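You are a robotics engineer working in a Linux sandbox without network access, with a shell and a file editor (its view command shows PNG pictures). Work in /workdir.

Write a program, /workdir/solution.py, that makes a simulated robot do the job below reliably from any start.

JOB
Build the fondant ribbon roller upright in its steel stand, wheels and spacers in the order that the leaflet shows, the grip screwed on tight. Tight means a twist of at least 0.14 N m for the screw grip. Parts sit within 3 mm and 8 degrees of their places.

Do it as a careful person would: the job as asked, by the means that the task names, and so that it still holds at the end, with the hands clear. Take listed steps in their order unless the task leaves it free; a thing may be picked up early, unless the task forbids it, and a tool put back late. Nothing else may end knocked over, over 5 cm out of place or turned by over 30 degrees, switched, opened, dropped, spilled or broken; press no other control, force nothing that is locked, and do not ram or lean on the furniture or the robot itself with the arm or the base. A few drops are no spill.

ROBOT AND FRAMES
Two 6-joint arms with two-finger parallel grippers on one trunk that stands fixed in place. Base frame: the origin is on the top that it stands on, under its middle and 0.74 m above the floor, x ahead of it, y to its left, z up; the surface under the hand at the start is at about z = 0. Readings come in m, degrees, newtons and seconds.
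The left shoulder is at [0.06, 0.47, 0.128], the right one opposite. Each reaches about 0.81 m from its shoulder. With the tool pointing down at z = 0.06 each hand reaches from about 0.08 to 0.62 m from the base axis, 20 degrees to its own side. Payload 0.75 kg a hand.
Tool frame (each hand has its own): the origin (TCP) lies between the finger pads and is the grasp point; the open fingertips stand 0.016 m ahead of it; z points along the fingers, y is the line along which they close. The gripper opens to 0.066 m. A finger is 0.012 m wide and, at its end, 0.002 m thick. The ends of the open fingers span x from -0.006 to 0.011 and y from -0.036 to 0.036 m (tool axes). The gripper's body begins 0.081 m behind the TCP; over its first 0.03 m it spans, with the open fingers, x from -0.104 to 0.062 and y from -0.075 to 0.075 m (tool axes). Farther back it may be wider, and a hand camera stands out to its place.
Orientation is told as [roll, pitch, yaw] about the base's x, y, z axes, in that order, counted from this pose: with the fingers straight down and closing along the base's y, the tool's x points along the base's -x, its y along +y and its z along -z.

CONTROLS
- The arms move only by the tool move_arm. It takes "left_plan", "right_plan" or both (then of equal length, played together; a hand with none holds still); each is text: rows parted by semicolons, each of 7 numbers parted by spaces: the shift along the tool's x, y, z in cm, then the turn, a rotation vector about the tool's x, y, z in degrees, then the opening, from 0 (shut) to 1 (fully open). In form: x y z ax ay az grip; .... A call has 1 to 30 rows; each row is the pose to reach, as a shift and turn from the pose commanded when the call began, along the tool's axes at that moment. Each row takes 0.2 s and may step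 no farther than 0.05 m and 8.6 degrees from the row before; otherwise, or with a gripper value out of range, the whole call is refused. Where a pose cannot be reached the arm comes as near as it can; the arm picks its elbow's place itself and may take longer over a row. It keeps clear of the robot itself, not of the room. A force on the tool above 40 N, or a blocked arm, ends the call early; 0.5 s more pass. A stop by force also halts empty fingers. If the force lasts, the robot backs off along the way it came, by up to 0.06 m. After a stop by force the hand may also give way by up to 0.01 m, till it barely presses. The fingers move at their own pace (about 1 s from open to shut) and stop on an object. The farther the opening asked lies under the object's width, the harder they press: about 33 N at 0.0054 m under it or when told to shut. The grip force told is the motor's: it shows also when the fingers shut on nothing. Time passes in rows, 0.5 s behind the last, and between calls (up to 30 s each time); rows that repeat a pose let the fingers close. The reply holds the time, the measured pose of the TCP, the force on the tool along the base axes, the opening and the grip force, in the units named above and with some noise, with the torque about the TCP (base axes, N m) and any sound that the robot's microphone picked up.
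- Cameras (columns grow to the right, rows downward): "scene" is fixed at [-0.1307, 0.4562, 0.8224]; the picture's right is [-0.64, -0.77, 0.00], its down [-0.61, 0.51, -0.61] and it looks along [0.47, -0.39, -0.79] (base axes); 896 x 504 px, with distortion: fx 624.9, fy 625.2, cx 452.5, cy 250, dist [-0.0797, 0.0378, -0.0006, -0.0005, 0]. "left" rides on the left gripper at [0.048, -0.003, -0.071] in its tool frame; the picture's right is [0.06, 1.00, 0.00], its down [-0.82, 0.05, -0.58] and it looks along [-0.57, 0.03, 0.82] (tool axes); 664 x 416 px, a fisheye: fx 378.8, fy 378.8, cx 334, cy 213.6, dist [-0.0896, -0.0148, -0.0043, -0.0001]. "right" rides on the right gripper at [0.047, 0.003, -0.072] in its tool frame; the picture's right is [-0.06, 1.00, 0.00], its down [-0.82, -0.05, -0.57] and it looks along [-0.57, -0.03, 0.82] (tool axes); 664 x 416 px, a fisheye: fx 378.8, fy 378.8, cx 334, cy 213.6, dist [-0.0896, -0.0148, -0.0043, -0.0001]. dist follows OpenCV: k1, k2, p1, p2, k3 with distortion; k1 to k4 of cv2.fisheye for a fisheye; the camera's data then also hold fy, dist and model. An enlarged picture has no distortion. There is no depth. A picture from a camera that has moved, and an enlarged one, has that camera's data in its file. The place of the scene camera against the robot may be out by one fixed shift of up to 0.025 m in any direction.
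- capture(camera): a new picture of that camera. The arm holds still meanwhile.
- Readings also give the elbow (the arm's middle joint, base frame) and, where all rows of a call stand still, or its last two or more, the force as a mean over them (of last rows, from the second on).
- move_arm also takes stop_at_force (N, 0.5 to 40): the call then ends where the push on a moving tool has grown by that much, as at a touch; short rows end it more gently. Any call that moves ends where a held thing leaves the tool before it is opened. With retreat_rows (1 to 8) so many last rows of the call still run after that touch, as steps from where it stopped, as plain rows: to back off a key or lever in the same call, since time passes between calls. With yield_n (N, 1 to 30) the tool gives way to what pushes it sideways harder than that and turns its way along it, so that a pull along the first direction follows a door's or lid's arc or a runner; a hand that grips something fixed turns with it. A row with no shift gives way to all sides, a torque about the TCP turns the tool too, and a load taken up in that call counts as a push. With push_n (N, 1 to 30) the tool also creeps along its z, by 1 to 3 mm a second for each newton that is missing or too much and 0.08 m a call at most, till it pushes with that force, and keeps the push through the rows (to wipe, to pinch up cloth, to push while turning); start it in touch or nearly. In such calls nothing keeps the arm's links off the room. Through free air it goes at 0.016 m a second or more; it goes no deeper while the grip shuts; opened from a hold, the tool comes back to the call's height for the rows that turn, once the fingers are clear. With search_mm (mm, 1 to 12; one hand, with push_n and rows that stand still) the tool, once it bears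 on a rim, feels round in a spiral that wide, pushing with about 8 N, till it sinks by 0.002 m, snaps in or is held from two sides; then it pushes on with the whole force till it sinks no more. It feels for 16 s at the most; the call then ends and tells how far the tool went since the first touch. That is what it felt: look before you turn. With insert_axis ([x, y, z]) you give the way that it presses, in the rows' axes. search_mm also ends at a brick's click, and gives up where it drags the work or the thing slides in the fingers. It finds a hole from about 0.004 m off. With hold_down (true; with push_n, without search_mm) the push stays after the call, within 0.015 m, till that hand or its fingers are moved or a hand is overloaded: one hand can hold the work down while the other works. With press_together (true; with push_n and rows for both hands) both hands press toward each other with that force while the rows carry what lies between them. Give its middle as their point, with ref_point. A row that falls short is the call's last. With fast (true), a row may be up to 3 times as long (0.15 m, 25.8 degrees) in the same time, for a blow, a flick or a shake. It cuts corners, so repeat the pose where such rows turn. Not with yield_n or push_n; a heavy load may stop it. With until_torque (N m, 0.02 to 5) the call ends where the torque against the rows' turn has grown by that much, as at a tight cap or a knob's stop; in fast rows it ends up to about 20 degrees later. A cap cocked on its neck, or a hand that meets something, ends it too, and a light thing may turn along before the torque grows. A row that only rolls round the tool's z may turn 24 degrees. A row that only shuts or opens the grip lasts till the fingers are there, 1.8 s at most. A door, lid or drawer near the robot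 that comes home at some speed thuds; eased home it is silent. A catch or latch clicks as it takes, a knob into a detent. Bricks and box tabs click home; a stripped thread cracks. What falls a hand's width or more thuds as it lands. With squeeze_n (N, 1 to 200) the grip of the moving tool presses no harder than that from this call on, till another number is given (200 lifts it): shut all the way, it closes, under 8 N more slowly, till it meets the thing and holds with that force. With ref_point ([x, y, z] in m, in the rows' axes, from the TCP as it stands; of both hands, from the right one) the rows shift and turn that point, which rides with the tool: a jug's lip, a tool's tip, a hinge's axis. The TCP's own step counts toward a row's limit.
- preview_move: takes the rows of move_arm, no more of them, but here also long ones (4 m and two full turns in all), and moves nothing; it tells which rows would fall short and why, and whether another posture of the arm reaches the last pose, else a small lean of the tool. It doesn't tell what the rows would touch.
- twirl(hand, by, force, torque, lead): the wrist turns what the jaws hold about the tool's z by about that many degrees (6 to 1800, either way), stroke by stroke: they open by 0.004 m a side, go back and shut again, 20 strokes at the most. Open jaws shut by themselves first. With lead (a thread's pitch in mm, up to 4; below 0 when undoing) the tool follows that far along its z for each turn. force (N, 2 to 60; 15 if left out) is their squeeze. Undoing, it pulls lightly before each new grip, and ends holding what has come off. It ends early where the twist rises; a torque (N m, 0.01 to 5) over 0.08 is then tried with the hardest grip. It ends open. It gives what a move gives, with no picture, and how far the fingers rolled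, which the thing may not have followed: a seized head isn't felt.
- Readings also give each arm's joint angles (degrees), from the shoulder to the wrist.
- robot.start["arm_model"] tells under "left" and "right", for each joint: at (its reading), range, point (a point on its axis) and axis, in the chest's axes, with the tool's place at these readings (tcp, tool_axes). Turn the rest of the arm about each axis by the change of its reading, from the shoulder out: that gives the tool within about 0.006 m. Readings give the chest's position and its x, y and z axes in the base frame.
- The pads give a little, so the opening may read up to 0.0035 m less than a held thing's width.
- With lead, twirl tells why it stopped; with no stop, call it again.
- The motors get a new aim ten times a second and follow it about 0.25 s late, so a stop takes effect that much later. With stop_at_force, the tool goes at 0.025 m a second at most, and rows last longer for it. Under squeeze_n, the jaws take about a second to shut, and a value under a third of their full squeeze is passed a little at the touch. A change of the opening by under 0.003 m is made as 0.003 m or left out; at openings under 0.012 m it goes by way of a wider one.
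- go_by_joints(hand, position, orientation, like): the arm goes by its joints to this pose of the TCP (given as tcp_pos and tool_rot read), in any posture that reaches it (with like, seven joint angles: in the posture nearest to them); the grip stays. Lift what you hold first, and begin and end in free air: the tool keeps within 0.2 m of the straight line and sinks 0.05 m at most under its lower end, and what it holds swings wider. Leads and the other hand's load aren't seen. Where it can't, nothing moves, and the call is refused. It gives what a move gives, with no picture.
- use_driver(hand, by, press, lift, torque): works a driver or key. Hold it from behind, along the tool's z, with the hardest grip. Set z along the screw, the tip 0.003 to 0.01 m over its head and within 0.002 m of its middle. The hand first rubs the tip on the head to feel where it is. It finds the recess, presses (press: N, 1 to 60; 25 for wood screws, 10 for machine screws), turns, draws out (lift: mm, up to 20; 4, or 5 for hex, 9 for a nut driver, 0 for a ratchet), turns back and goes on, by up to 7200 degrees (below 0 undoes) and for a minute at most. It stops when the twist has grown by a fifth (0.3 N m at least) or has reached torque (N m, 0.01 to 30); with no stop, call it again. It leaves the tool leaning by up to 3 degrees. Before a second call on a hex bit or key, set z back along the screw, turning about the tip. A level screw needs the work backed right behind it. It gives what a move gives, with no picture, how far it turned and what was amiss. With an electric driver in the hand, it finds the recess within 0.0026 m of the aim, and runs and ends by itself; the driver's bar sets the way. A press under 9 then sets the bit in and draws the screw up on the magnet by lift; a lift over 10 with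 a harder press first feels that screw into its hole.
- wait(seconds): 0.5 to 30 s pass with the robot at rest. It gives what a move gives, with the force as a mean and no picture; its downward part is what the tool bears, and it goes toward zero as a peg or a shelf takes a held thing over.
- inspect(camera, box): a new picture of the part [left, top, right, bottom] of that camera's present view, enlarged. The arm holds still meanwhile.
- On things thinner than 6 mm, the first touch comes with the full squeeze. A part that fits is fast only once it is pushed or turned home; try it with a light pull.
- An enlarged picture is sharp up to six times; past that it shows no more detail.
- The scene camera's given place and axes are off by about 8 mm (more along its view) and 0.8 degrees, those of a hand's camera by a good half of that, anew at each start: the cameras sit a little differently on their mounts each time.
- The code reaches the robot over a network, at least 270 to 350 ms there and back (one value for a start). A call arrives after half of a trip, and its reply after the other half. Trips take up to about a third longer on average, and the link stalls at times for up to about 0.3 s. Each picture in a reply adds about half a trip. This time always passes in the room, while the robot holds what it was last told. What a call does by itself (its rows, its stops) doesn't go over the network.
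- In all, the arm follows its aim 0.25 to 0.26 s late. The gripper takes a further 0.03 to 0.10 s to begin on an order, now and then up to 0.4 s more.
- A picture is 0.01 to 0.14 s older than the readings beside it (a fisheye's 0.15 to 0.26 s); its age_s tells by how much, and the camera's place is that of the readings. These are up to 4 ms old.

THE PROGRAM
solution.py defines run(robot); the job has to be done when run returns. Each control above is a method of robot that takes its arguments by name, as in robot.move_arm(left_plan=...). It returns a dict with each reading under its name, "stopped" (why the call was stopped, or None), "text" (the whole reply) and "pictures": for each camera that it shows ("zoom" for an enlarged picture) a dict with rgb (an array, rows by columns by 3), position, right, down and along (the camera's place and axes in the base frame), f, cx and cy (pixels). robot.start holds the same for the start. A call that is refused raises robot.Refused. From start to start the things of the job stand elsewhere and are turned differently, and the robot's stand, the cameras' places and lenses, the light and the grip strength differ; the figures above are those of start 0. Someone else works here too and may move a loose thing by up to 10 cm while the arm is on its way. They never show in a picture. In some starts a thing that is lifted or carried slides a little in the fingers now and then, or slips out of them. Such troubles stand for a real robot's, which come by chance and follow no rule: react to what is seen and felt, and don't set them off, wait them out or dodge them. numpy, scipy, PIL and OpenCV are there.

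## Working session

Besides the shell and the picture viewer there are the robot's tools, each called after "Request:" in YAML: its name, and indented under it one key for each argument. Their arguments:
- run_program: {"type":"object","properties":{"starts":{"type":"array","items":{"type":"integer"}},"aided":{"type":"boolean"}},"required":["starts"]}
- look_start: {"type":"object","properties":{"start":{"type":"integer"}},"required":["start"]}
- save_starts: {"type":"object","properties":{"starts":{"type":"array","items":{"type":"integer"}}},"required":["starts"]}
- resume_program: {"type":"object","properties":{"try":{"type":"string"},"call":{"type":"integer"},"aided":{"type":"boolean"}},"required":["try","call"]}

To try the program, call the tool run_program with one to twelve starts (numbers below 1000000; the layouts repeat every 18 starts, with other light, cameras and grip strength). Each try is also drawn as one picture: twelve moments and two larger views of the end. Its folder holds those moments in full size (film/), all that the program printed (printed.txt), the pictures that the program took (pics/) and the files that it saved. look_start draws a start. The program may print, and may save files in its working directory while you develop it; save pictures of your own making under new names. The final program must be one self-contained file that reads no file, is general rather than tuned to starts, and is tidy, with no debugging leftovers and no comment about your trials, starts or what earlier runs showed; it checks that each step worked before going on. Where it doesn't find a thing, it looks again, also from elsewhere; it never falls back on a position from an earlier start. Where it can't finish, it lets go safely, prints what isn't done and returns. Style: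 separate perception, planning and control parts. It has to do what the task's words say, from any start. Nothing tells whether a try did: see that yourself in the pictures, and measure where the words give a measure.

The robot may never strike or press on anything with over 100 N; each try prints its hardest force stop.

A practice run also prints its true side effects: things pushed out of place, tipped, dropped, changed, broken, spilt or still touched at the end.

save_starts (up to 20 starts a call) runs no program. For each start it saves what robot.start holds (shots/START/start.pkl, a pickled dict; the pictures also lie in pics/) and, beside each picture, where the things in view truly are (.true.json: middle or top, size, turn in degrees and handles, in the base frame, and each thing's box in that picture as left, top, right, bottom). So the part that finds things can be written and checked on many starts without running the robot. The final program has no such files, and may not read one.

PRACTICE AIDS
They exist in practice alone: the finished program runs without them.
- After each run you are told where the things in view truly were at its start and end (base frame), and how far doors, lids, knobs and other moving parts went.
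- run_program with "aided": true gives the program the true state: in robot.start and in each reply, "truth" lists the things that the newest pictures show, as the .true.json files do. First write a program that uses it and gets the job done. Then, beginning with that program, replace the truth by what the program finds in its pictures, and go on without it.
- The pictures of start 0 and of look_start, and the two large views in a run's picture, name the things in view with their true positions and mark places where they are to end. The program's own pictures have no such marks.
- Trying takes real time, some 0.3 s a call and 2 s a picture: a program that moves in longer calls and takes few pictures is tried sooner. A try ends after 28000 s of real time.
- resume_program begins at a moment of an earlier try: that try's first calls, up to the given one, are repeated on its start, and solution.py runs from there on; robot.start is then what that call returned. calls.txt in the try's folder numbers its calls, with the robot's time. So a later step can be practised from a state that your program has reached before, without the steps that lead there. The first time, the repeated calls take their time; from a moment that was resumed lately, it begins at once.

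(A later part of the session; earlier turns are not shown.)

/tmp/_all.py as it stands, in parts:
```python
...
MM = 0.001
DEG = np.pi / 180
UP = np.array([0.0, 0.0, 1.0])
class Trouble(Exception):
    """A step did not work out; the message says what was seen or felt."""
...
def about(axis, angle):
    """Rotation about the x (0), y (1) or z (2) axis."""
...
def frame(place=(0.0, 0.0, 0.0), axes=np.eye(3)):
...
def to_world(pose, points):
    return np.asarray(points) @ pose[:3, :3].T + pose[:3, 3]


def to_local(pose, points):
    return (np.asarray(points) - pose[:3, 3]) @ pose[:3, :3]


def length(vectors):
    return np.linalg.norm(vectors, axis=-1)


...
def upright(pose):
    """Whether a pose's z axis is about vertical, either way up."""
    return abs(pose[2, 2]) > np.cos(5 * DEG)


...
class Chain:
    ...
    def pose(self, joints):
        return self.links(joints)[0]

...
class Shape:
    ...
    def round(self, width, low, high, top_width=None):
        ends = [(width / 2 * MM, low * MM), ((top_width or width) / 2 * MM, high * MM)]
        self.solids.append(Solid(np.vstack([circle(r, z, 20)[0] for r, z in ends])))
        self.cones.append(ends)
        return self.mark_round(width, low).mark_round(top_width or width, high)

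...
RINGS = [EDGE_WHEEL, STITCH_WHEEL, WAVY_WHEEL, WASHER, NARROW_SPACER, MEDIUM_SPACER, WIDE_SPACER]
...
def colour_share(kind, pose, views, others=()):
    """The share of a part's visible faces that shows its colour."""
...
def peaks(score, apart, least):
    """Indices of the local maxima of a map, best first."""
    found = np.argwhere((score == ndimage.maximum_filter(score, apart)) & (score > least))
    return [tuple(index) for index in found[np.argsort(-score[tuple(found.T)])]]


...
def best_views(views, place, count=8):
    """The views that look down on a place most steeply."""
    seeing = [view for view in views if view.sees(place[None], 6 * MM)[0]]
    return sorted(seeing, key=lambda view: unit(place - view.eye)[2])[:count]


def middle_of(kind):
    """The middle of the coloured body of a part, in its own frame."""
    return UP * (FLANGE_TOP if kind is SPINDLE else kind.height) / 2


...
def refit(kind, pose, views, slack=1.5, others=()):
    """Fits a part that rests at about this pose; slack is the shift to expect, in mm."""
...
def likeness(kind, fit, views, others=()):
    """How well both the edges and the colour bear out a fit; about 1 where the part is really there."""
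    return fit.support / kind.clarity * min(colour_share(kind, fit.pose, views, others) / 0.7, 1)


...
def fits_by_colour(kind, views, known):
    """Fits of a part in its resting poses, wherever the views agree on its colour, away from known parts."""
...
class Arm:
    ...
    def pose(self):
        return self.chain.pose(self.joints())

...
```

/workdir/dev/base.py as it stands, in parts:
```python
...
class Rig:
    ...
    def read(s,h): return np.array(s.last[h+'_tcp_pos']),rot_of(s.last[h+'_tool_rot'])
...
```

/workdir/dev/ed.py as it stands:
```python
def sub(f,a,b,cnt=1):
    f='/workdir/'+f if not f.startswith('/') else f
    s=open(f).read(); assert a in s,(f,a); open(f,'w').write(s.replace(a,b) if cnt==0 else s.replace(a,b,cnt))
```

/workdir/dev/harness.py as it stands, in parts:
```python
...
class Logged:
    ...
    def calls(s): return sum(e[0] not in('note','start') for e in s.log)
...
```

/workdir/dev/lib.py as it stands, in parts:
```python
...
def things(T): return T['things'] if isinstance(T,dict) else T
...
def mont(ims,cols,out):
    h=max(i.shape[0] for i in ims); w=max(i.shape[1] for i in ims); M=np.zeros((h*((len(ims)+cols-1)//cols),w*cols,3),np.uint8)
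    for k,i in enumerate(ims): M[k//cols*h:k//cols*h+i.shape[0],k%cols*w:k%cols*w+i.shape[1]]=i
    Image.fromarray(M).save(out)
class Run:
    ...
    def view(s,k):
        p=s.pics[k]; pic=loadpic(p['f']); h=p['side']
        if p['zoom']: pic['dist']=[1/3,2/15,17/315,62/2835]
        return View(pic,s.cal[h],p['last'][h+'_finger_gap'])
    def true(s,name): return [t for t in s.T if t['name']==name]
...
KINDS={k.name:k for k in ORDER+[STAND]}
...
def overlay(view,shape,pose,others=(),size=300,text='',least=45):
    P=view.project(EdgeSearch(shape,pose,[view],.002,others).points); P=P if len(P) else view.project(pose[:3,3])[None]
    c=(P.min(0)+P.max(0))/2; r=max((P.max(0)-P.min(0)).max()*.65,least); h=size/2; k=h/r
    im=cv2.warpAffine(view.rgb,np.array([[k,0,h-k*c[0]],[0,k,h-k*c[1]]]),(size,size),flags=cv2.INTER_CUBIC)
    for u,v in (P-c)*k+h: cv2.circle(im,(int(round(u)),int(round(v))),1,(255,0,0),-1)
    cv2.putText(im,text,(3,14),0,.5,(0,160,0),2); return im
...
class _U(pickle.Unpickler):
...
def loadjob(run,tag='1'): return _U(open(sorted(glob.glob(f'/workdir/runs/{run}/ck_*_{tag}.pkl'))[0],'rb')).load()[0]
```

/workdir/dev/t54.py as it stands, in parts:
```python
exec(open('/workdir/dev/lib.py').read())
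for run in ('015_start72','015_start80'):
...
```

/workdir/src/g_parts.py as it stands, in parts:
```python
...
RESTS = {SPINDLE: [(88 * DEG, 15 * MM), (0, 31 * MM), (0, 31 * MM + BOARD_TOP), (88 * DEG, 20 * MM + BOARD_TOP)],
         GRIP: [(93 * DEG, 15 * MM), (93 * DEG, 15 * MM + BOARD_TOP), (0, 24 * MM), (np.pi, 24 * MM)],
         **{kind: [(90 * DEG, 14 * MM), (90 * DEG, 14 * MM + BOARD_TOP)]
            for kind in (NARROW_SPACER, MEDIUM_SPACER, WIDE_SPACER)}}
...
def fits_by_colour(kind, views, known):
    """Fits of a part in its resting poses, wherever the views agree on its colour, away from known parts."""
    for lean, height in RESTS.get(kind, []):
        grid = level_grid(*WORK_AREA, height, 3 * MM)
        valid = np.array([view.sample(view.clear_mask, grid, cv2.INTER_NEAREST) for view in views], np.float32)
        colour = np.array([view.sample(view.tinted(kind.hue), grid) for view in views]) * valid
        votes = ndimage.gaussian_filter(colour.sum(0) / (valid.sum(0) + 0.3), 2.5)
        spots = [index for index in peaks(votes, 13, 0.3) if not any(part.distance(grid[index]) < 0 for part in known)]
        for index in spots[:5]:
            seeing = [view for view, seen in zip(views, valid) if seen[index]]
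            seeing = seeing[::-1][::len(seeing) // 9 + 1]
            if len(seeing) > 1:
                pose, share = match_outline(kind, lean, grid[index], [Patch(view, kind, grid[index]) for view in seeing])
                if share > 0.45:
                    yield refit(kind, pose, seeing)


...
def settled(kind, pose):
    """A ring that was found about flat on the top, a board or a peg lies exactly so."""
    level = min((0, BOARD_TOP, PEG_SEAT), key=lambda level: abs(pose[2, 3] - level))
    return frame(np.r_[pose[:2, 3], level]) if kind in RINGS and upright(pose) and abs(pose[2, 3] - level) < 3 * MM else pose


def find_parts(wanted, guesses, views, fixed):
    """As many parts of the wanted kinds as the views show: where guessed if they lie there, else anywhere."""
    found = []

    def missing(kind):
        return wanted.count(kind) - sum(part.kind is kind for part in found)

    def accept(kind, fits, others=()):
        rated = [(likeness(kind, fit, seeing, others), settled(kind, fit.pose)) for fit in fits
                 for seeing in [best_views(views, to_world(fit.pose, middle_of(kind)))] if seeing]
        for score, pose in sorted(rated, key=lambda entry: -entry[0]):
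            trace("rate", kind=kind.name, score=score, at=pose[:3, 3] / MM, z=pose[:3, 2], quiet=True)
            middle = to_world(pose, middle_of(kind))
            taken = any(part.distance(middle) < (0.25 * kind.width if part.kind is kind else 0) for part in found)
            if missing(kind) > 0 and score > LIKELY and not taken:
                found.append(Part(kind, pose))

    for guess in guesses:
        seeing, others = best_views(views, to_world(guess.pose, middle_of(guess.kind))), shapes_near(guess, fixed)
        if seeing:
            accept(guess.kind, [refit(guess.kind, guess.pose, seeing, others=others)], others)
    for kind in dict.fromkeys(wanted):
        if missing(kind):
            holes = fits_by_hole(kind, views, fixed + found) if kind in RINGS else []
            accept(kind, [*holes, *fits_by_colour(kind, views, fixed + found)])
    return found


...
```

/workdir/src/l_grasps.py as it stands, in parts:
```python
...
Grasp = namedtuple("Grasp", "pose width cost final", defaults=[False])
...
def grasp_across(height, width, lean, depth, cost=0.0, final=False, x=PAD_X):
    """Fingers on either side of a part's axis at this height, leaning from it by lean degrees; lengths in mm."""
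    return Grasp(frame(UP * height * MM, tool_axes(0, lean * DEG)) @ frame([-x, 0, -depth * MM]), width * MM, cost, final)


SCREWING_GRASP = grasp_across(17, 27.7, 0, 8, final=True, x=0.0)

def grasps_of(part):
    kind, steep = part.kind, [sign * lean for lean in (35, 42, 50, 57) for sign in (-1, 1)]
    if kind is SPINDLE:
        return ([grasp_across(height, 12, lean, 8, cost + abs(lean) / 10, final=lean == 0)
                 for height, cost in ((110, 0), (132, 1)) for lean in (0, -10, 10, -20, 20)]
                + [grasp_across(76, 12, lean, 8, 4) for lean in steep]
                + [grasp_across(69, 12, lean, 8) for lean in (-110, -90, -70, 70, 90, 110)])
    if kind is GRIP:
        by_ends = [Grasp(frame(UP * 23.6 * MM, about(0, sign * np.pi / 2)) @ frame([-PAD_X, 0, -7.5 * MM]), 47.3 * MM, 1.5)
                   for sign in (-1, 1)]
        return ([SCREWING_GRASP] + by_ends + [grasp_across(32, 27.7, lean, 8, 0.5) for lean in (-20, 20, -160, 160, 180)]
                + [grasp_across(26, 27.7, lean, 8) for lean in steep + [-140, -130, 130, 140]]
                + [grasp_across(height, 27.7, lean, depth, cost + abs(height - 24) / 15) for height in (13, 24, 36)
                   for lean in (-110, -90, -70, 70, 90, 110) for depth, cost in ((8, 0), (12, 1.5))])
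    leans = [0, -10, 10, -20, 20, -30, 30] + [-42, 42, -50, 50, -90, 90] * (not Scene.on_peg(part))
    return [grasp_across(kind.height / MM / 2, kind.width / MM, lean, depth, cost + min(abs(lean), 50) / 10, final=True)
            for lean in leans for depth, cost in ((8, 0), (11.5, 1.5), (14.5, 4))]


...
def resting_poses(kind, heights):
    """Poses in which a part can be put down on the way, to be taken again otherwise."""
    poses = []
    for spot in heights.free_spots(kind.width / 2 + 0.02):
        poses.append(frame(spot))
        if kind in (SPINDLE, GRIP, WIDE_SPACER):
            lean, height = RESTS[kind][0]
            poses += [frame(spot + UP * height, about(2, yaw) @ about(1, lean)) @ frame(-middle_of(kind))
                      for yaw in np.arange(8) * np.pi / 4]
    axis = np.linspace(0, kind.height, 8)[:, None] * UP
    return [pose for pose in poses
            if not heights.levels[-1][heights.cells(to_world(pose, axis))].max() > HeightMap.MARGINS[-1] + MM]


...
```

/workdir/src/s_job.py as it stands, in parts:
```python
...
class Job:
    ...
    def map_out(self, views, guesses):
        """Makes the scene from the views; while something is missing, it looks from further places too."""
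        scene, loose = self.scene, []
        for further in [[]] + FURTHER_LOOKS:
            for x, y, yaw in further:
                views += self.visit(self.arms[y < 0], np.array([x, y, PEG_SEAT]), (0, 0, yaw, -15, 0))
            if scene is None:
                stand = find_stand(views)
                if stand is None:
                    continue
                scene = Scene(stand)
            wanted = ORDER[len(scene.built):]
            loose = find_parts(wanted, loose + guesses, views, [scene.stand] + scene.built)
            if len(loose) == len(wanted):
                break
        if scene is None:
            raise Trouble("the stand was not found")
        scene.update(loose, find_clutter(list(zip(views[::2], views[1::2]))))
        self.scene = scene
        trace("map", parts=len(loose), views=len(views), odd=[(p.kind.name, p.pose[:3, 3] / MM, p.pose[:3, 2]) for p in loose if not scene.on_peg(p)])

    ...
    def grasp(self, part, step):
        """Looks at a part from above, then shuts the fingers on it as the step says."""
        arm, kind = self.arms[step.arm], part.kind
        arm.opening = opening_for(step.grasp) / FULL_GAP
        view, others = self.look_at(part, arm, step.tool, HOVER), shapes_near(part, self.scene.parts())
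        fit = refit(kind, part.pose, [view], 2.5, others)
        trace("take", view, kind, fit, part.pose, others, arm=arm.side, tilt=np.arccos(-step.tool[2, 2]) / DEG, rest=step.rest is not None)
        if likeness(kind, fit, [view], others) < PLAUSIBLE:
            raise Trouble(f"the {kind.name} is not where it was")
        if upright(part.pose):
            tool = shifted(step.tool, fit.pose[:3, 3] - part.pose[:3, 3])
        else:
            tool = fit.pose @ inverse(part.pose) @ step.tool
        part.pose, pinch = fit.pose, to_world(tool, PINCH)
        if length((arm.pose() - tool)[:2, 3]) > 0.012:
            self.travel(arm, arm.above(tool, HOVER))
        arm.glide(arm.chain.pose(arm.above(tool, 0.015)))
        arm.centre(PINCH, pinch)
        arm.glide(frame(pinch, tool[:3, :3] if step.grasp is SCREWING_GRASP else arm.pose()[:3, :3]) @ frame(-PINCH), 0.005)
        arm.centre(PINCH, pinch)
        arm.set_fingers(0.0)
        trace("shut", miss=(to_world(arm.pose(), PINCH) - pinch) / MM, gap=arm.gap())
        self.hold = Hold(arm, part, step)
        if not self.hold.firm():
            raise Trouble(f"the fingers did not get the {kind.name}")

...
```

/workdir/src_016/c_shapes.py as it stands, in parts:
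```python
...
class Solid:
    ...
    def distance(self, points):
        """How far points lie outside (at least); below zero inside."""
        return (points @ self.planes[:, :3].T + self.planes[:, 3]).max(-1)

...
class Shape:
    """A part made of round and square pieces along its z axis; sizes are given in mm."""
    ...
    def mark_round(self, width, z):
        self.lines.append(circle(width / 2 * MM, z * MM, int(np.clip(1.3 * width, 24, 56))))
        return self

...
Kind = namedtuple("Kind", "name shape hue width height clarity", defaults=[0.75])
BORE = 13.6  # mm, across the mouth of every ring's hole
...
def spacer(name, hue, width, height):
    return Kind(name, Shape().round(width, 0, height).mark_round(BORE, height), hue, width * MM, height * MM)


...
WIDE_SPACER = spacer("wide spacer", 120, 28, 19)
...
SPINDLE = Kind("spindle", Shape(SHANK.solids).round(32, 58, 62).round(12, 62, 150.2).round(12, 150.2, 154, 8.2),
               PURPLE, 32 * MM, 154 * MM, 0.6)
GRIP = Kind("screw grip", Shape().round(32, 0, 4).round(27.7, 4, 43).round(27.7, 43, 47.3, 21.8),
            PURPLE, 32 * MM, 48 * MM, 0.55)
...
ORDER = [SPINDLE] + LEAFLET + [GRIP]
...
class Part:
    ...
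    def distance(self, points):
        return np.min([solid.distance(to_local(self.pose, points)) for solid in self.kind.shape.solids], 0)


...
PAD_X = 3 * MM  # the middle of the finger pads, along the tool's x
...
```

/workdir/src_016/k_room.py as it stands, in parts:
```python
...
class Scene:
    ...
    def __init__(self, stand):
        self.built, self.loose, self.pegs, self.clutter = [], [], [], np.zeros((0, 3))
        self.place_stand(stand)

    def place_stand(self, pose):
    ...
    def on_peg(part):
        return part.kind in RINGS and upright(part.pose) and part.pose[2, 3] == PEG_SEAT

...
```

```bash
cd /workdir; export OMP_NUM_THREADS=1 OPENBLAS_NUM_THREADS=1
cat > dev/relook.py <<'EOF'
exec(open('/workdir/dev/lib.py').read())
def relooks(run):
    """(call, job, views, truth) for each look round after a trouble"""
    R=Run(run); calls=[i for i,e in enumerate(R.L) if e[0] not in('note','start')]
    for ck in sorted(glob.glob(R.dir+'/ck_*_trouble.pkl'),key=lambda f:int(f.split('/')[-1].split('_')[1])):
        n=int(ck.split('/')[-1].split('_')[1]); i0=calls[n-1]
        ks=[k for k,p in enumerate(R.pics) if p['i']>i0][:24]
        if len(ks)<24 or any(e[0]=='note' for e in R.L[i0+1:R.pics[ks[-1]]['i']]): continue
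        def load(ck=ck,ks=ks):
            job=_U(open(ck,'rb')).load()[0]; R.cal={a.side:a.calibration for a in job.arms}
            truth=[]
            for k in ks:
                for t in things(R.L[R.pics[k]['i']][2].get('truth',[])):
                    if not any(u['name']==t['name'] and length(np.subtract(u['centre'],t['centre']))<.004 for u in truth): truth.append(t)
            # world -> believed frame, from the parts on their pegs at the start
            j0=loadjob(R.dir.split('/')[-1],'0'); A=[p for p in j0.scene.loose if p.kind in RINGS]
            a=np.array([p.pose[:2,3] for p in A]); b=np.array([min([np.array(t['centre'][:2]) for t in R.true(p.kind.name)],key=lambda c:length(c-p.pose[:2,3])) for p in A])
            a0,b0=a-a.mean(0),b-b.mean(0); th=np.arctan2((b0[:,0]*a0[:,1]-b0[:,1]*a0[:,0]).sum(),(a0*b0).sum()); Q=about(2,th)
            return job,[R.view(k) for k in ks],truth,frame(np.r_[a.mean(0),0]-Q@np.r_[b.mean(0),0],Q)
        yield n,load
EOF
cat > dev/t55.py <<'EOF'
exec(open('/workdir/dev/relook.py').read())
for run,name,pick in (('019_start104','wide spacer',2),('019_start101','medium spacer',3),('019_start99','wide spacer',2)):
    n,load=list(relooks(run))[pick]; job,views,truth,W=load(); K=KINDS[name]
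    t=[t for t in truth if t['name']==name][0]; c=to_world(W,t['centre']); print(run,n,t,c/MM)
    seeing=best_views(views,c); print('seeing',len(seeing),[round(length(v.eye-c),2) for v in seeing])
    fits=[refit(K,frame(c,about(2,y*DEG)@about(1,np.pi/2))@frame(-middle_of(K)),seeing) for y in range(0,360,10)]
    fits.sort(key=lambda f:-likeness(K,f,seeing))
    for f in fits[:3]: print('  brute',round(likeness(K,f,seeing),2),round(f.support,2),round(colour_share(K,f.pose,seeing),2),to_world(f.pose,middle_of(K))/MM,f.pose[:3,2])
    for f in fits_by_colour(K,views,[job.scene.stand]+job.scene.built):
        s=best_views(views,f.pose[:3,3]); print('  colour',round(likeness(K,f,s),2),to_world(f.pose,middle_of(K))/MM,f.pose[:3,2])
    mont([overlay(v,K.shape,fits[0].pose,size=200) for v in seeing],8,f'/tmp/o_{run}.png')
mont([np.array(Image.open(f'/tmp/o_019_start{s}.png')) for s in (104,101,99)],1,'/tmp/o.png')
EOF
python dev/t55.py
```

```text
019_start104 398 {'name': 'wide spacer', 'centre': [0.451, 0.178, 0.014], 'size': [0.028, 0.028, 0.019], 'yaw': -107.0, 'tilt': 90, 'foot_top_z': [0.0, 0.028]} [454.91 173.99  14.  ]
seeing 8 [np.float64(0.36), np.float64(0.37), np.float64(0.4), np.float64(0.4), np.float64(0.43), np.float64(0.42), np.float64(0.44), np.float64(0.46)]
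  brute 0.96 0.72 0.79 [454.89 173.64  14.57] [ 0.95 -0.3   0.07]
  brute 0.96 0.72 0.79 [454.84 173.67  14.65] [ 0.96 -0.26  0.07]
  brute 0.91 0.68 0.79 [455.01 173.56  14.44] [ 0.93 -0.35  0.06]
  colour 0.19 [ 391.4  -238.2    17.52] [-0.58  0.79  0.17]
  colour 0.14 [ 442.04 -287.43   16.08] [ 0.81 -0.58 -0.1 ]
  colour 0.14 [ 494.63 -245.78   14.07] [-0.71  0.7   0.02]
  colour 0.18 [ 419.62 -198.63   16.37] [-0.71  0.7   0.06]
  colour 0.37 [308.79 413.9   16.35] [0.52 0.86 0.04]
  colour 0.21 [ 389.95 -228.71   22.06] [-0.69  0.72  0.09]
  colour 0.15 [ 445.98 -281.43   26.81] [ 0.78 -0.61 -0.12]
  colour 0.3 [ 410.   -195.57   25.06] [ 0.63 -0.78 -0.01]
  colour 0.11 [ 488.16 -237.23   23.35] [-0.64  0.77  0.07]
  colour 0.43 [309.77 415.2   26.71] [0.36 0.93 0.07]
019_start101 392 {'name': 'medium spacer', 'centre': [0.524, -0.194, 0.014], 'size': [0.028, 0.028, 0.01], 'yaw': 177.0, 'tilt': 90, 'foot_top_z': [-0.006, 0.034]} [ 529.6  -192.32   14.  ]
seeing 8 [np.float64(0.39), np.float64(0.4), np.float64(0.41), np.float64(0.44), np.float64(0.46), np.float64(0.49), np.float64(0.49), np.float64(0.52)]
  brute 0.98 0.73 0.87 [ 529.46 -192.7    12.91] [-0.05 -1.    0.01]
  brute 0.98 0.73 0.87 [ 529.54 -192.74   12.92] [-0.09 -1.   -0.  ]
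  brute 0.92 0.69 0.86 [ 529.38 -192.65   12.94] [-0.01 -1.    0.02]
  colour 0.37 [238.98 161.69  12.34] [ 0.13  0.97 -0.21]
  colour 0.62 [378.94 249.03  13.47] [ 0.01  0.98 -0.19]
  colour 0.95 [ 529.08 -192.58   13.13] [0.06 1.   0.  ]
  colour 0.3 [640.49 484.23  16.23] [ 0.22 -0.97  0.03]
  colour 0.4 [601.49 467.04  13.4 ] [ 0.87 -0.49 -0.09]
  colour 0.22 [238.83 167.14  27.05] [-0.16 -0.99  0.03]
  colour 0.47 [376.48 230.81  26.54] [ 0.23  0.96 -0.19]
  colour 0.2 [-97.14 101.72  25.72] [-0.59 -0.8  -0.09]
  colour 1.0 [ 529.11 -192.62   13.21] [-0.07 -1.   -0.  ]
  colour 0.35 [634.28 477.24  23.85] [-0.31  0.95 -0.01]
019_start99 409 {'name': 'wide spacer', 'centre': [0.428, 0.049, 0.014], 'size': [0.028, 0.028, 0.019], 'yaw': 17.0, 'tilt': 90, 'foot_top_z': [-0.005, 0.033]} [433.79  48.15  14.  ]
seeing 8 [np.float64(0.36), np.float64(0.37), np.float64(0.38), np.float64(0.39), np.float64(0.4), np.float64(0.41), np.float64(0.42), np.float64(0.45)]
  brute 0.9 0.67 0.86 [434.07  48.24  13.42] [-0.31  0.95 -0.01]
  brute 0.89 0.67 0.85 [434.07  48.15  13.47] [-0.27  0.96 -0.01]
  brute 0.87 0.65 0.85 [434.04  48.18  13.56] [ 0.31 -0.95  0.01]
  colour 0.11 [ 356.99 -219.05   18.81] [ 0.47 -0.88 -0.09]
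  colour 0.16 [ 385.03 -215.65   14.8 ] [-0.57  0.82 -0.  ]
  colour 0.09 [ 417.29 -257.08   14.75] [ 0.55 -0.83 -0.06]
  colour 0.19 [ 388.61 -278.78   11.05] [ 0.7  -0.71  0.  ]
  colour 0.33 [260.8  415.76  16.99] [0.33 0.94 0.03]
  colour 0.16 [ 345.93 -216.06   23.62] [-0.63  0.78  0.04]
  colour 0.18 [ 370.36 -188.68   27.08] [-0.69  0.72  0.02]
  colour 0.13 [ 427.76 -234.68   28.03] [ 0.66 -0.75  0.01]
  colour 0.35 [260.73 416.8   25.75] [0.28 0.96 0.03]
  colour 0.95 [434.02  48.3   13.91] [-0.3   0.95  0.01]
```

View /tmp/o.png

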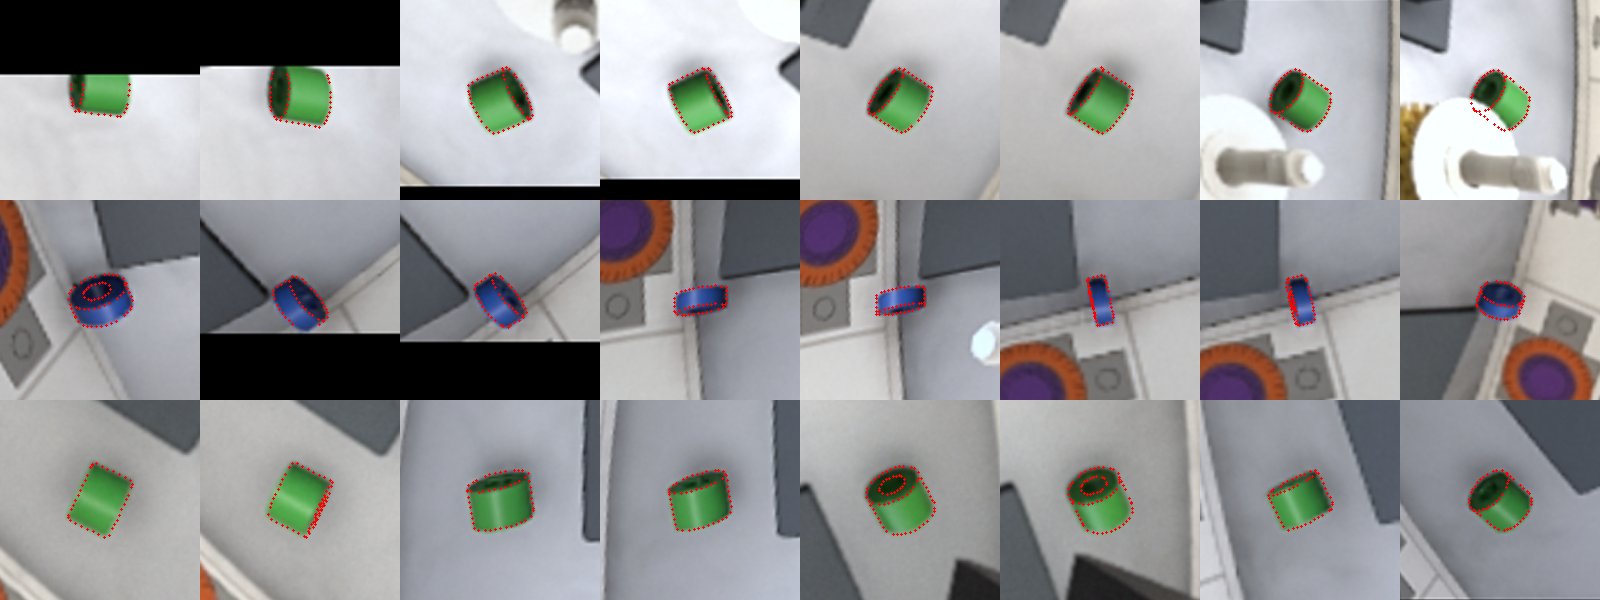

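```bash
cd /workdir; export OMP_NUM_THREADS=1 OPENBLAS_NUM_THREADS=1; grep -n "def peaks" -A8 src/*.py
python - <<'EOF'
exec(open('dev/ed.py').read())
sub('src/g_parts.py','''        spots = [index for index in peaks(votes, 13, 0.3) if not any(part.distance(grid[index]) < 0 for part in known)]
        for index in spots[:5]:
''','''        votes -= 0.6 * ndimage.gaussian_filter(votes, 9)  # a wide stretch of the colour is some other thing
        spots = [index for index in peaks(votes, 13, 0.24) if not any(part.distance(grid[index]) < 0 for part in known)]
        for index in spots[:7]:
''')
sub('src/g_parts.py','''def find_parts(wanted, guesses, views, fixed):
    """As many parts of the wanted kinds as the views show: where guessed if they lie there, else anywhere."""
''','''def find_parts(wanted, guesses, views, fixed, refuted):
    """As many parts of the wanted kinds as the views show: where guessed if they lie there, else anywhere.

    A pose counts for less if a close look has refuted it before.
    """
''')
sub('src/g_parts.py','''        rated = [(likeness(kind, fit, seeing, others), settled(kind, fit.pose)) for fit in fits
                 for seeing in [best_views(views, to_world(fit.pose, middle_of(kind)))] if seeing]
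        for score, pose in sorted(rated, key=lambda entry: -entry[0]):
''','''        rated = [(likeness(kind, fit, seeing, others) - doubt(kind, fit.pose), settled(kind, fit.pose)) for fit in fits
                 for seeing in [best_views(views, to_world(fit.pose, middle_of(kind)))] if seeing]
        for score, pose in sorted(rated, key=lambda entry: -entry[0]):
''')
sub('src/g_parts.py','''    def accept(kind, fits, others=()):
''','''    def doubt(kind, pose):
        return 0.12 * sum(part.kind is kind and length((part.pose - pose)[:3, 3]) < 5 * MM
                          and part.pose[:3, 2] @ pose[:3, 2] > np.cos(20 * DEG) for part in refuted)

    def accept(kind, fits, others=()):
''')
sub('src/k_room.py','''        self.built, self.loose, self.pegs, self.clutter = [], [], [], np.zeros((0, 3))
''','''        self.built, self.loose, self.pegs, self.clutter = [], [], [], np.zeros((0, 3))
        self.refuted = []  # parts as they were believed to lie, until a close look did not show them
''')
sub('src/s_job.py','''[scene.stand] + scene.built)
''','''[scene.stand] + scene.built, scene.refuted)
''')
sub('src/s_job.py','''            raise Trouble(f"the {kind.name} is not where it was")
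''','''            self.scene.refuted.append(part)
            raise Trouble(f"the {kind.name} is not where it was")
''')
sub('src/c_shapes.py','''    return Kind(name, Shape().round(width, 0, height).mark_round(BORE, height), hue, width * MM, height * MM)
''','''    shape = Shape().round(width, 0, height).mark_round(BORE, height).mark_round(BORE, 0)
    return Kind(name, shape, hue, width * MM, height * MM)
''')
sub('src/l_grasps.py','''SCREWING_GRASP = ''','''def grasps_by_ends(height, depth, cost):
    """Fingers on the two end faces of a part of this height, with its axis this deep in the hand; lengths in mm."""
    return [Grasp(frame(UP * height / 2 * MM, about(0, sign * np.pi / 2)) @ frame([-PAD_X, 0, -depth * MM]), height * MM, cost)
            for sign in (-1, 1)]


SCREWING_GRASP = ''')
sub('src/l_grasps.py','''        by_ends = [Grasp(frame(UP * 23.6 * MM, about(0, sign * np.pi / 2)) @ frame([-PAD_X, 0, -7.5 * MM]), 47.3 * MM, 1.5)
                   for sign in (-1, 1)]
        return ([SCREWING_GRASP] + by_ends + [grasp_across(32, 27.7, lean, 8, 0.5) for lean in (-20, 20, -160, 160, 180)]
''','''        return ([SCREWING_GRASP] + grasps_by_ends(47.3, 7.5, 1.5)
                + [grasp_across(32, 27.7, lean, 8, 0.5) for lean in (-20, 20, -160, 160, 180)]
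''')
sub('src/l_grasps.py','''    return [grasp_across(kind.height / MM / 2, kind.width / MM, lean, depth, cost + min(abs(lean), 50) / 10, final=True)
            for lean in leans for depth, cost in ((8, 0), (11.5, 1.5), (14.5, 4))]
''','''    grasps = [grasp_across(kind.height / MM / 2, kind.width / MM, lean, depth, cost + min(abs(lean), 50) / 10, final=True)
              for lean in leans for depth, cost in ((8, 0), (11.5, 1.5), (14.5, 4))]
    return grasps if upright(part.pose) else grasps + grasps_by_ends(kind.height / MM, 18, 5)  # by the wall over the hole
''')
sub('src/l_grasps.py','''if kind in (SPINDLE, GRIP, WIDE_SPACER):''','''if kind in RESTS:''')
EOF
cat > dev/t56.py <<'EOF'
exec(open('/workdir/dev/relook.py').read())
LOG=[]
def trace(tag,*a,**k):
    if tag=='rate': LOG.append((k['kind'],k['score'],k['at']))
for run in sorted(glob.glob('/workdir/runs/019_*'))[int(sys.argv[1])::2]:
    for j,(n,load) in enumerate(relooks(run)):
        if j>3: break
        job,views,truth,W=load(); S=job.scene; S.refuted=[]; LOG.clear(); t=time.time()
        wanted=ORDER[len(S.built):]
        P=find_parts(wanted,S.loose,views,[S.stand]+S.built,[]); o=[]
        for p in P:
            c=to_local(W,to_world(p.pose,UP*p.kind.height/2)); T=[t for t in truth if p.kind.name in t['name']]
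            tt=min(T,key=lambda t:length(t['centre']-c),default=None)
            if tt is None: o.append(f'{p.kind.name} ???'); continue
            e=length(tt['centre']-c); tilt=np.arccos(abs(p.pose[2,2]))/DEG; tr=tt.get('tilt',0); tr=min(tr,180-tr)
            if e>.003 or abs(tilt-tr)>6 or (p.kind is wanted[0] and not S.on_peg(p)):
                o.append(f"{p.kind.name} e{e/MM:.1f} z{tt['centre'][2]*1000:.0f} tilt {tilt:.0f}/{tr} {np.round(sorted([s for k,s,a in LOG if k==p.kind.name])[::-1][:3],2)}")
        print(run[-3:],n,len(P),len(wanted),f'{time.time()-t:.0f}s',o,flush=True)
EOF
(python dev/t56.py 0 > /tmp/a.txt 2>&1 & python dev/t56.py 1 > /tmp/b.txt 2>&1; wait); cat /tmp/a.txt /tmp/b.txt
```

```text
src/e_rings.py:13:def peaks(score, apart, least):
src/e_rings.py-14-    """Indices of the local maxima of a map, best first."""
src/e_rings.py-15-    found = np.argwhere((score == ndimage.maximum_filter(score, apart)) & (score > least))
src/e_rings.py-16-    return [tuple(index) for index in found[np.argsort(-score[tuple(found.T)])]]
src/e_rings.py-17-
src/e_rings.py-18-
src/e_rings.py-19-def band_mean(image, inner, outer, twist=None):
src/e_rings.py-20-    """Mean over a ring-shaped band (radii in pixels) round each pixel, weighted by twist(2 x bearing)."""
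src/e_rings.py-21-    span = np.arange(-int(outer) - 1, int(outer) + 2)
Still running in the background as job /tmp/bash_jobs.1000/96422b163380 (pid 8055).
```

```bash
cat /tmp/bash_jobs.1000/96422b163380/rc 2>/dev/null; cat /tmp/a.txt /tmp/b.txt; ps aux | grep t56 | head -3; cd /workdir; diff -r src_016 src | head -150
```

```text
0
101 70 13 13 13s ['spindle e0.5 z77 tilt 0/0 [0.91 0.45 0.28]']
101 169 12 12 90s ['washer e0.8 z2 tilt 8/0 [1.04 0.6  0.55]']
101 303 9 9 21s ['stitch wheel e0.4 z13 tilt 0/0 [1.   0.96 0.54]']
101 392 8 8 28s ['medium spacer e1.0 z14 tilt 90/90 [0.94 0.92 0.56]']
104 158 9 9 14s ['stitch wheel e0.6 z13 tilt 0/0 [0.98 0.97 0.1 ]']
104 269 7 7 13s ['stitch wheel e0.7 z3 tilt 0/0 [1. 0.]']
104 398 4 4 16s ['wide spacer e1.5 z14 tilt 86/90 [0.83 0.82 0.61]']
t90 94 12 12 67s ['washer e0.8 z19 tilt 24/24 [1.11 0.92 0.53]']
t90 179 11 11 162s ['edge wheel e0.4 z13 tilt 0/0 [1.11 1.05 0.56]']
t90 261 10 10 17s ['narrow spacer e0.2 z13 tilt 8/0 [1.05 1.02 0.57]']
t90 345 9 9 23s ['stitch wheel e0.9 z13 tilt 0/0 [1.06 0.99 0.6 ]']
t94 110 11 11 2s []
t94 316 4 4 11s ['wide spacer e0.6 z20 tilt 0/0 [1.   0.55 0.54]']
t94 401 3 3 34s ['wavy wheel e0.4 z13 tilt 0/0 [1.11 0.57 0.56]']
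t94 507 1 1 3s ['screw grip e1.1 z24 tilt 0/0 [1.08 0.57 0.46]']
t97 93 12 12 41s ['washer e0.9 z12 tilt 0/0 [1.08 1.01 0.97]']
t97 199 10 10 9s ['narrow spacer e0.8 z13 tilt 0/0 [1.02 0.98 0.54]']
t97 320 7 7 1s []
t97 451 4 4 13s ['wide spacer e0.6 z10 tilt 0/0 [0.84 0.56 0.55]']
102 229 6 6 20s ['narrow spacer e0.5 z3 tilt 0/0 [0.94 0.43 0.36]']
102 310 5 5 129s ['edge wheel e0.2 z13 tilt 0/0 [1.11 0.59 0.55]']
102 441 2 2 0s []
102 525 1 1 6s ['screw grip e2.6 z15 tilt 86/87 [1.02 0.98 0.47]']
106 66 13 13 12s ['spindle e0.9 z16 tilt 89/90 [0.89 0.61 0.25]']
106 168 12 12 64s ['washer e0.4 z12 tilt 0/0 [1.14 0.9  0.73]']
106 304 9 9 34s ['stitch wheel e0.3 z13 tilt 0/0 [1.12 0.97 0.76]']
106 453 5 5 102s ['edge wheel e0.3 z3 tilt 0/0 [0.94 0.92 0.9 ]']
t92 67 13 13 15s ['spindle e1.4 z77 tilt 0/0 [0.79 0.37 0.27]']
t92 227 9 9 17s ['stitch wheel e0.2 z3 tilt 0/0 [1.02 0.92 0.  ]']
t92 411 4 4 24s ['wide spacer e0.8 z20 tilt 0/0 [1.01 0.63 0.61]']
t92 547 1 1 7s ['screw grip e1.3 z18 tilt 82/75 [0.92 0.92 0.64]']
t96 111 12 12 52s ['washer e1.2 z7 tilt 18/18 [0.92 0.77 0.66]']
t96 204 11 11 61s ['edge wheel e0.4 z13 tilt 0/0 [0.98 0.98 0.58]']
t96 292 10 10 9s ['narrow spacer e0.8 z13 tilt 0/0 [1.   0.93 0.61]']
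t96 373 9 9 1s []
t99 63 13 13 80s ['spindle e1.4 z16 tilt 89/90 [0.75 0.75 0.75]']
t99 215 10 10 11s ['narrow spacer e0.6 z13 tilt 0/0 [1.12 1.1  0.43]']
t99 409 4 4 16s ['wide spacer e0.3 z14 tilt 90/90 [0.9  0.87 0.58]']
t99 550 3 3 21s ['wavy wheel e0.1 z13 tilt 0/0 [1.02 0.4  0.35]']
agent     8089  0.0  0.0   4320  2700 ?        S    17:51   0:00 grep t56
diff -r src_016/a_head.py src/a_head.py
33a34,37
> class NoRoom(Trouble):
>     """The hand cannot bring the held part to any of the poses asked for."""
> 
> 
diff -r src_016/c_shapes.py src/c_shapes.py
125c125,126
<     return Kind(name, Shape().round(width, 0, height).mark_round(BORE, height), hue, width * MM, height * MM)
---
>     shape = Shape().round(width, 0, height).mark_round(BORE, height).mark_round(BORE, 0)
>     return Kind(name, shape, hue, width * MM, height * MM)
diff -r src_016/g_parts.py src/g_parts.py
82a83,86
>     def credible(fit):  # a ring seen edge on meets some edges in any picture, so a wide turn has to fit well
>         turned = fit.pose[:3, 2] @ near.pose[:3, 2] < np.cos(20 * DEG)
>         return merit(fit) > max(1.3 * merit(near), 0.72 * turned)
> 
87,88c91
<     far = max((fit_from(*slip) for slip in slips), key=merit)
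<     return far if merit(far) > 1.3 * merit(near) else near
---
>     return max(filter(credible, (fit_from(*slip) for slip in slips)), key=merit, default=near)
159,160c162,164
<         spots = [index for index in peaks(votes, 13, 0.3) if not any(part.distance(grid[index]) < 0 for part in known)]
<         for index in spots[:5]:
---
>         votes -= 0.6 * ndimage.gaussian_filter(votes, 9)  # a wide stretch of the colour is some other thing
>         spots = [index for index in peaks(votes, 13, 0.24) if not any(part.distance(grid[index]) < 0 for part in known)]
>         for index in spots[:7]:
213,214c217,221
< def find_parts(wanted, guesses, views, fixed):
<     """As many parts of the wanted kinds as the views show: where guessed if they lie there, else anywhere."""
---
> def find_parts(wanted, guesses, views, fixed, refuted):
>     """As many parts of the wanted kinds as the views show: where guessed if they lie there, else anywhere.
> 
>     A pose counts for less if a close look has refuted it before.
>     """
219a227,230
>     def doubt(kind, pose):
>         return 0.12 * sum(part.kind is kind and length((part.pose - pose)[:3, 3]) < 5 * MM
>                           and part.pose[:3, 2] @ pose[:3, 2] > np.cos(20 * DEG) for part in refuted)
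> 
221c232
<         rated = [(likeness(kind, fit, seeing, others), settled(kind, fit.pose)) for fit in fits
---
>         rated = [(likeness(kind, fit, seeing, others) - doubt(kind, fit.pose), settled(kind, fit.pose)) for fit in fits
diff -r src_016/k_room.py src/k_room.py
88a89
>         self.refuted = []  # parts as they were believed to lie, until a close look did not show them
diff -r src_016/l_grasps.py src/l_grasps.py
18a19,24
> def grasps_by_ends(height, depth, cost):
>     """Fingers on the two end faces of a part of this height, with its axis this deep in the hand; lengths in mm."""
>     return [Grasp(frame(UP * height / 2 * MM, about(0, sign * np.pi / 2)) @ frame([-PAD_X, 0, -depth * MM]), height * MM, cost)
>             for sign in (-1, 1)]
> 
> 
30,32c36,37
<         by_ends = [Grasp(frame(UP * 23.6 * MM, about(0, sign * np.pi / 2)) @ frame([-PAD_X, 0, -7.5 * MM]), 47.3 * MM, 1.5)
<                    for sign in (-1, 1)]
<         return ([SCREWING_GRASP] + by_ends + [grasp_across(32, 27.7, lean, 8, 0.5) for lean in (-20, 20, -160, 160, 180)]
---
>         return ([SCREWING_GRASP] + grasps_by_ends(47.3, 7.5, 1.5)
>                 + [grasp_across(32, 27.7, lean, 8, 0.5) for lean in (-20, 20, -160, 160, 180)]
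37,38c42,44
<     return [grasp_across(kind.height / MM / 2, kind.width / MM, lean, depth, cost + min(abs(lean), 50) / 10, final=True)
<             for lean in leans for depth, cost in ((8, 0), (11.5, 1.5), (14.5, 4))]
---
>     grasps = [grasp_across(kind.height / MM / 2, kind.width / MM, lean, depth, cost + min(abs(lean), 50) / 10, final=True)
>               for lean in leans for depth, cost in ((8, 0), (11.5, 1.5), (14.5, 4))]
>     return grasps if upright(part.pose) else grasps + grasps_by_ends(kind.height / MM, 18, 5)  # by the wall over the hole
96c102
<         if kind in (SPINDLE, GRIP, WIDE_SPACER):
---
>         if kind in RESTS:
104a111,118
> def hanging_poses(kind, held, heights):
>     """Poses in which a held part just touches the top while the fingers point straight down."""
>     part = Part(kind, frame(axes=tool_axes(0)) @ held)
>     corners = part.corners()
>     foot = np.r_[corners[:, :2].mean(0), corners[:, 2].min()]
>     return [shifted(part.pose, spot - foot) for spot in heights.free_spots(kind.width / 2)]
> 
> 
152c166
<         raise Trouble("the hand has no room to put the part down")
---
>         raise NoRoom("the hand has no room to put the part down")
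diff -r src_016/p_control.py src/p_control.py
205a206
>         self.held[1, 3] -= to_world(self.held, to_world(self.grasp.pose, PINCH) * UP)[1]  # shutting fingers centre it
diff -r src_016/s_job.py src/s_job.py
103c103
<             loose = find_parts(wanted, loose + guesses, views, [scene.stand] + scene.built)
---
>             loose = find_parts(wanted, loose + guesses, views, [scene.stand] + scene.built, scene.refuted)
121a122
>             self.scene.refuted.append(part)
166,167c167,172
<         """Puts the held part on a free spot of the top, any way that it will rest."""
<         self.put_down(resting_poses(self.hold.part.kind, self.heights()), blind=True)
---
>         """Puts the held part on a free spot of the top: any way that it will rest, or else as it hangs in the fingers."""
>         kind, heights = self.hold.part.kind, self.heights()
>         try:
>             self.put_down(resting_poses(kind, heights), blind=True)
>         except NoRoom:
>             self.put_down(hanging_poses(kind, self.hold.held, heights), blind=True)
308c313,314
<             arm.rise(max(0.21 - arm.pose()[2, 3], 0.02), 0.008)
---
>             if arm.pose()[2, 3] < 0.2:
>                 arm.rise(0.22 - arm.pose()[2, 3], 0.008)
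```

```bash
cd /workdir; export OMP_NUM_THREADS=1 OPENBLAS_NUM_THREADS=1
cat > dev/t57.py <<'EOF'
exec(open('/workdir/dev/lib.py').read())
LOG=[]
def trace(tag,*a,**k):
    if tag=='rate': LOG.append((k['kind'],k['score'],k['at']))
runs=[d.split('/')[-1] for p in ('012','015','019') for d in sorted(glob.glob(f'/workdir/runs/{p}_*'))]
for run in runs[int(sys.argv[1])::2]:
    R=Run(run); job=loadjob(run,'0'); R.cal={a.side:a.calibration for a in job.arms}; S=job.scene
    views=[R.view(k) for k in range(24)]; LOG.clear(); t=time.time()
    P=find_parts(ORDER,[p for p in S.loose if p.kind in RINGS],views,[S.stand],[]); o=[]
    for p in P:
        e=min(length(to_world(q.pose,middle_of(q.kind))-to_world(p.pose,middle_of(p.kind))) for q in S.loose if q.kind is p.kind)
        a=max(q.pose[:3,2]@p.pose[:3,2] for q in S.loose if q.kind is p.kind)
        if e>.002 or a<.99: o.append(f'{p.kind.name} off {e*1000:.1f} {a:.2f}')
    sc=lambda name:np.round(sorted([s for n,s,a in LOG if n==name])[::-1][:4],2)
    print(run,len(P),f'{time.time()-t:.0f}s',o,sc('spindle'),sc('screw grip'),sorted((round(s,2),n) for n,s,a in LOG if KINDS[n] in RINGS)[:2],flush=True)
EOF
(python dev/t57.py 0 > /tmp/a.txt 2>&1 & python dev/t57.py 1 > /tmp/b.txt 2>&1; wait); cat /tmp/a.txt /tmp/b.txt | sed 's/np.float64//g'
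```

```text
012_start54 13 9s [] [0.83 0.7  0.34 0.28] [1.04 1.02 0.5  0.49] [(0.98, 'wide spacer'), (1.03, 'narrow spacer')]
012_start57 13 8s [] [0.78 0.43 0.3  0.27] [0.98 0.98 0.41 0.39] [(0.91, 'wide spacer'), (0.94, 'stitch wheel')]
012_start60 13 7s [] [0.96 0.93 0.29 0.25] [0.89 0.88 0.41 0.37] [(0.92, 'wide spacer'), (1.01, 'narrow spacer')]
012_start66 13 7s [] [0.77 0.55 0.42 0.34] [0.92 0.89 0.54 0.46] [(0.86, 'stitch wheel'), (0.98, 'edge wheel')]
012_start68 13 8s [] [0.94 0.48 0.38 0.36] [1.2  1.17 0.48 0.44] [(0.93, 'wide spacer'), (0.97, 'edge wheel')]
015_start72 13 8s [] [0.79 0.66 0.3  0.29] [1.03 1.03 0.47 0.46] [(1.01, 'stitch wheel'), (1.02, 'wide spacer')]
015_start75 13 8s [] [0.78 0.38 0.3  0.21] [0.96 0.95 0.43 0.4 ] [(0.87, 'stitch wheel'), (0.89, 'wide spacer')]
015_start78 13 9s [] [0.98 0.92 0.32 0.27] [1.07 1.06 0.39 0.38] [(1.01, 'wide spacer'), (1.02, 'washer')]
015_start81 13 7s [] [0.81 0.45 0.33 0.3 ] [1.01 1.01 0.49 0.47] [(0.91, 'edge wheel'), (0.94, 'stitch wheel')]
015_start85 13 7s [] [0.79 0.47 0.41 0.37] [0.99 0.99 0.52 0.43] [(0.91, 'wide spacer'), (0.93, 'narrow spacer')]
019_start101 13 8s [] [0.93 0.45 0.29 0.25] [1.03 0.96 0.42 0.39] [(0.95, 'stitch wheel'), (0.95, 'wide spacer')]
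019_start104 13 8s [] [0.93 0.49 0.45 0.44] [1.12 1.1  0.48 0.45] [(0.89, 'wide spacer'), (0.95, 'edge wheel')]
019_start90 13 8s [] [0.82 0.66 0.52 0.3 ] [1.   0.99 0.47 0.47] [(0.92, 'wide spacer'), (0.99, 'stitch wheel')]
019_start94 13 8s [] [0.86 0.48 0.35 0.33] [0.94 0.91 0.49 0.45] [(0.97, 'wide spacer'), (0.99, 'edge wheel')]
019_start97 13 7s [] [0.73 0.52 0.42 0.24] [0.96 0.94 0.5  0.43] [(0.87, 'wide spacer'), (0.98, 'edge wheel')]
012_start56 13 8s [] [0.86 0.47 0.42 0.37] [1.07 1.03 0.68 0.52] [(1.0, 'wide spacer'), (1.06, 'narrow spacer')]
012_start58 13 7s [] [0.87 0.43 0.37 0.37] [0.95 0.94 0.69 0.46] [(0.98, 'wide spacer'), (1.06, 'narrow spacer')]
012_start62 13 9s [] [0.93 0.92 0.76 0.31] [1.01 0.99 0.55 0.47] [(0.81, 'stitch wheel'), (0.85, 'edge wheel')]
012_start67 13 8s [] [0.79 0.47 0.46 0.31] [0.92 0.92 0.47 0.41] [(0.82, 'stitch wheel'), (0.85, 'edge wheel')]
012_start71 13 8s [] [0.86 0.48 0.33 0.31] [1.09 1.08 0.49 0.49] [(0.94, 'stitch wheel'), (1.03, 'wide spacer')]
015_start74 13 8s [] [0.93 0.53 0.48 0.38] [1.06 1.02 0.65 0.51] [(0.95, 'wide spacer'), (1.06, 'edge wheel')]
015_start77 13 8s [] [0.8  0.57 0.29 0.27] [1.12 1.11 0.51 0.49] [(0.92, 'wide spacer'), (0.97, 'stitch wheel')]
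015_start80 13 9s [] [1.02 0.99 0.88 0.25] [1.   1.   0.46 0.45] [(0.88, 'wide spacer'), (0.95, 'narrow spacer')]
015_start84 13 7s [] [0.57 0.51 0.5  0.41] [0.84 0.81 0.43 0.39] [(0.78, 'stitch wheel'), (0.8, 'edge wheel')]
015_start88 13 8s [] [0.77 0.38 0.29 0.26] [0.92 0.92 0.45 0.44] [(0.8, 'stitch wheel'), (0.84, 'edge wheel')]
019_start102 13 7s [] [0.72 0.5  0.41 0.26] [1.   0.95 0.47 0.39] [(0.93, 'narrow spacer'), (1.0, 'stitch wheel')]
019_start106 13 8s [] [1.   0.49 0.48 0.35] [1.16 1.16 0.51 0.48] [(1.03, 'wide spacer'), (1.08, 'edge wheel')]
019_start92 13 7s [] [0.82 0.41 0.38 0.36] [1.   0.99 0.61 0.5 ] [(0.94, 'stitch wheel'), (0.96, 'wide spacer')]
019_start96 13 8s [] [0.92 0.9  0.9  0.37] [0.96 0.96 0.35 0.34] [(0.83, 'wide spacer'), (0.95, 'narrow spacer')]
019_start99 13 8s [] [0.88 0.55 0.3  0.29] [1.07 1.04 0.45 0.41] [(0.9, 'edge wheel'), (0.91, 'edge wheel')]
```

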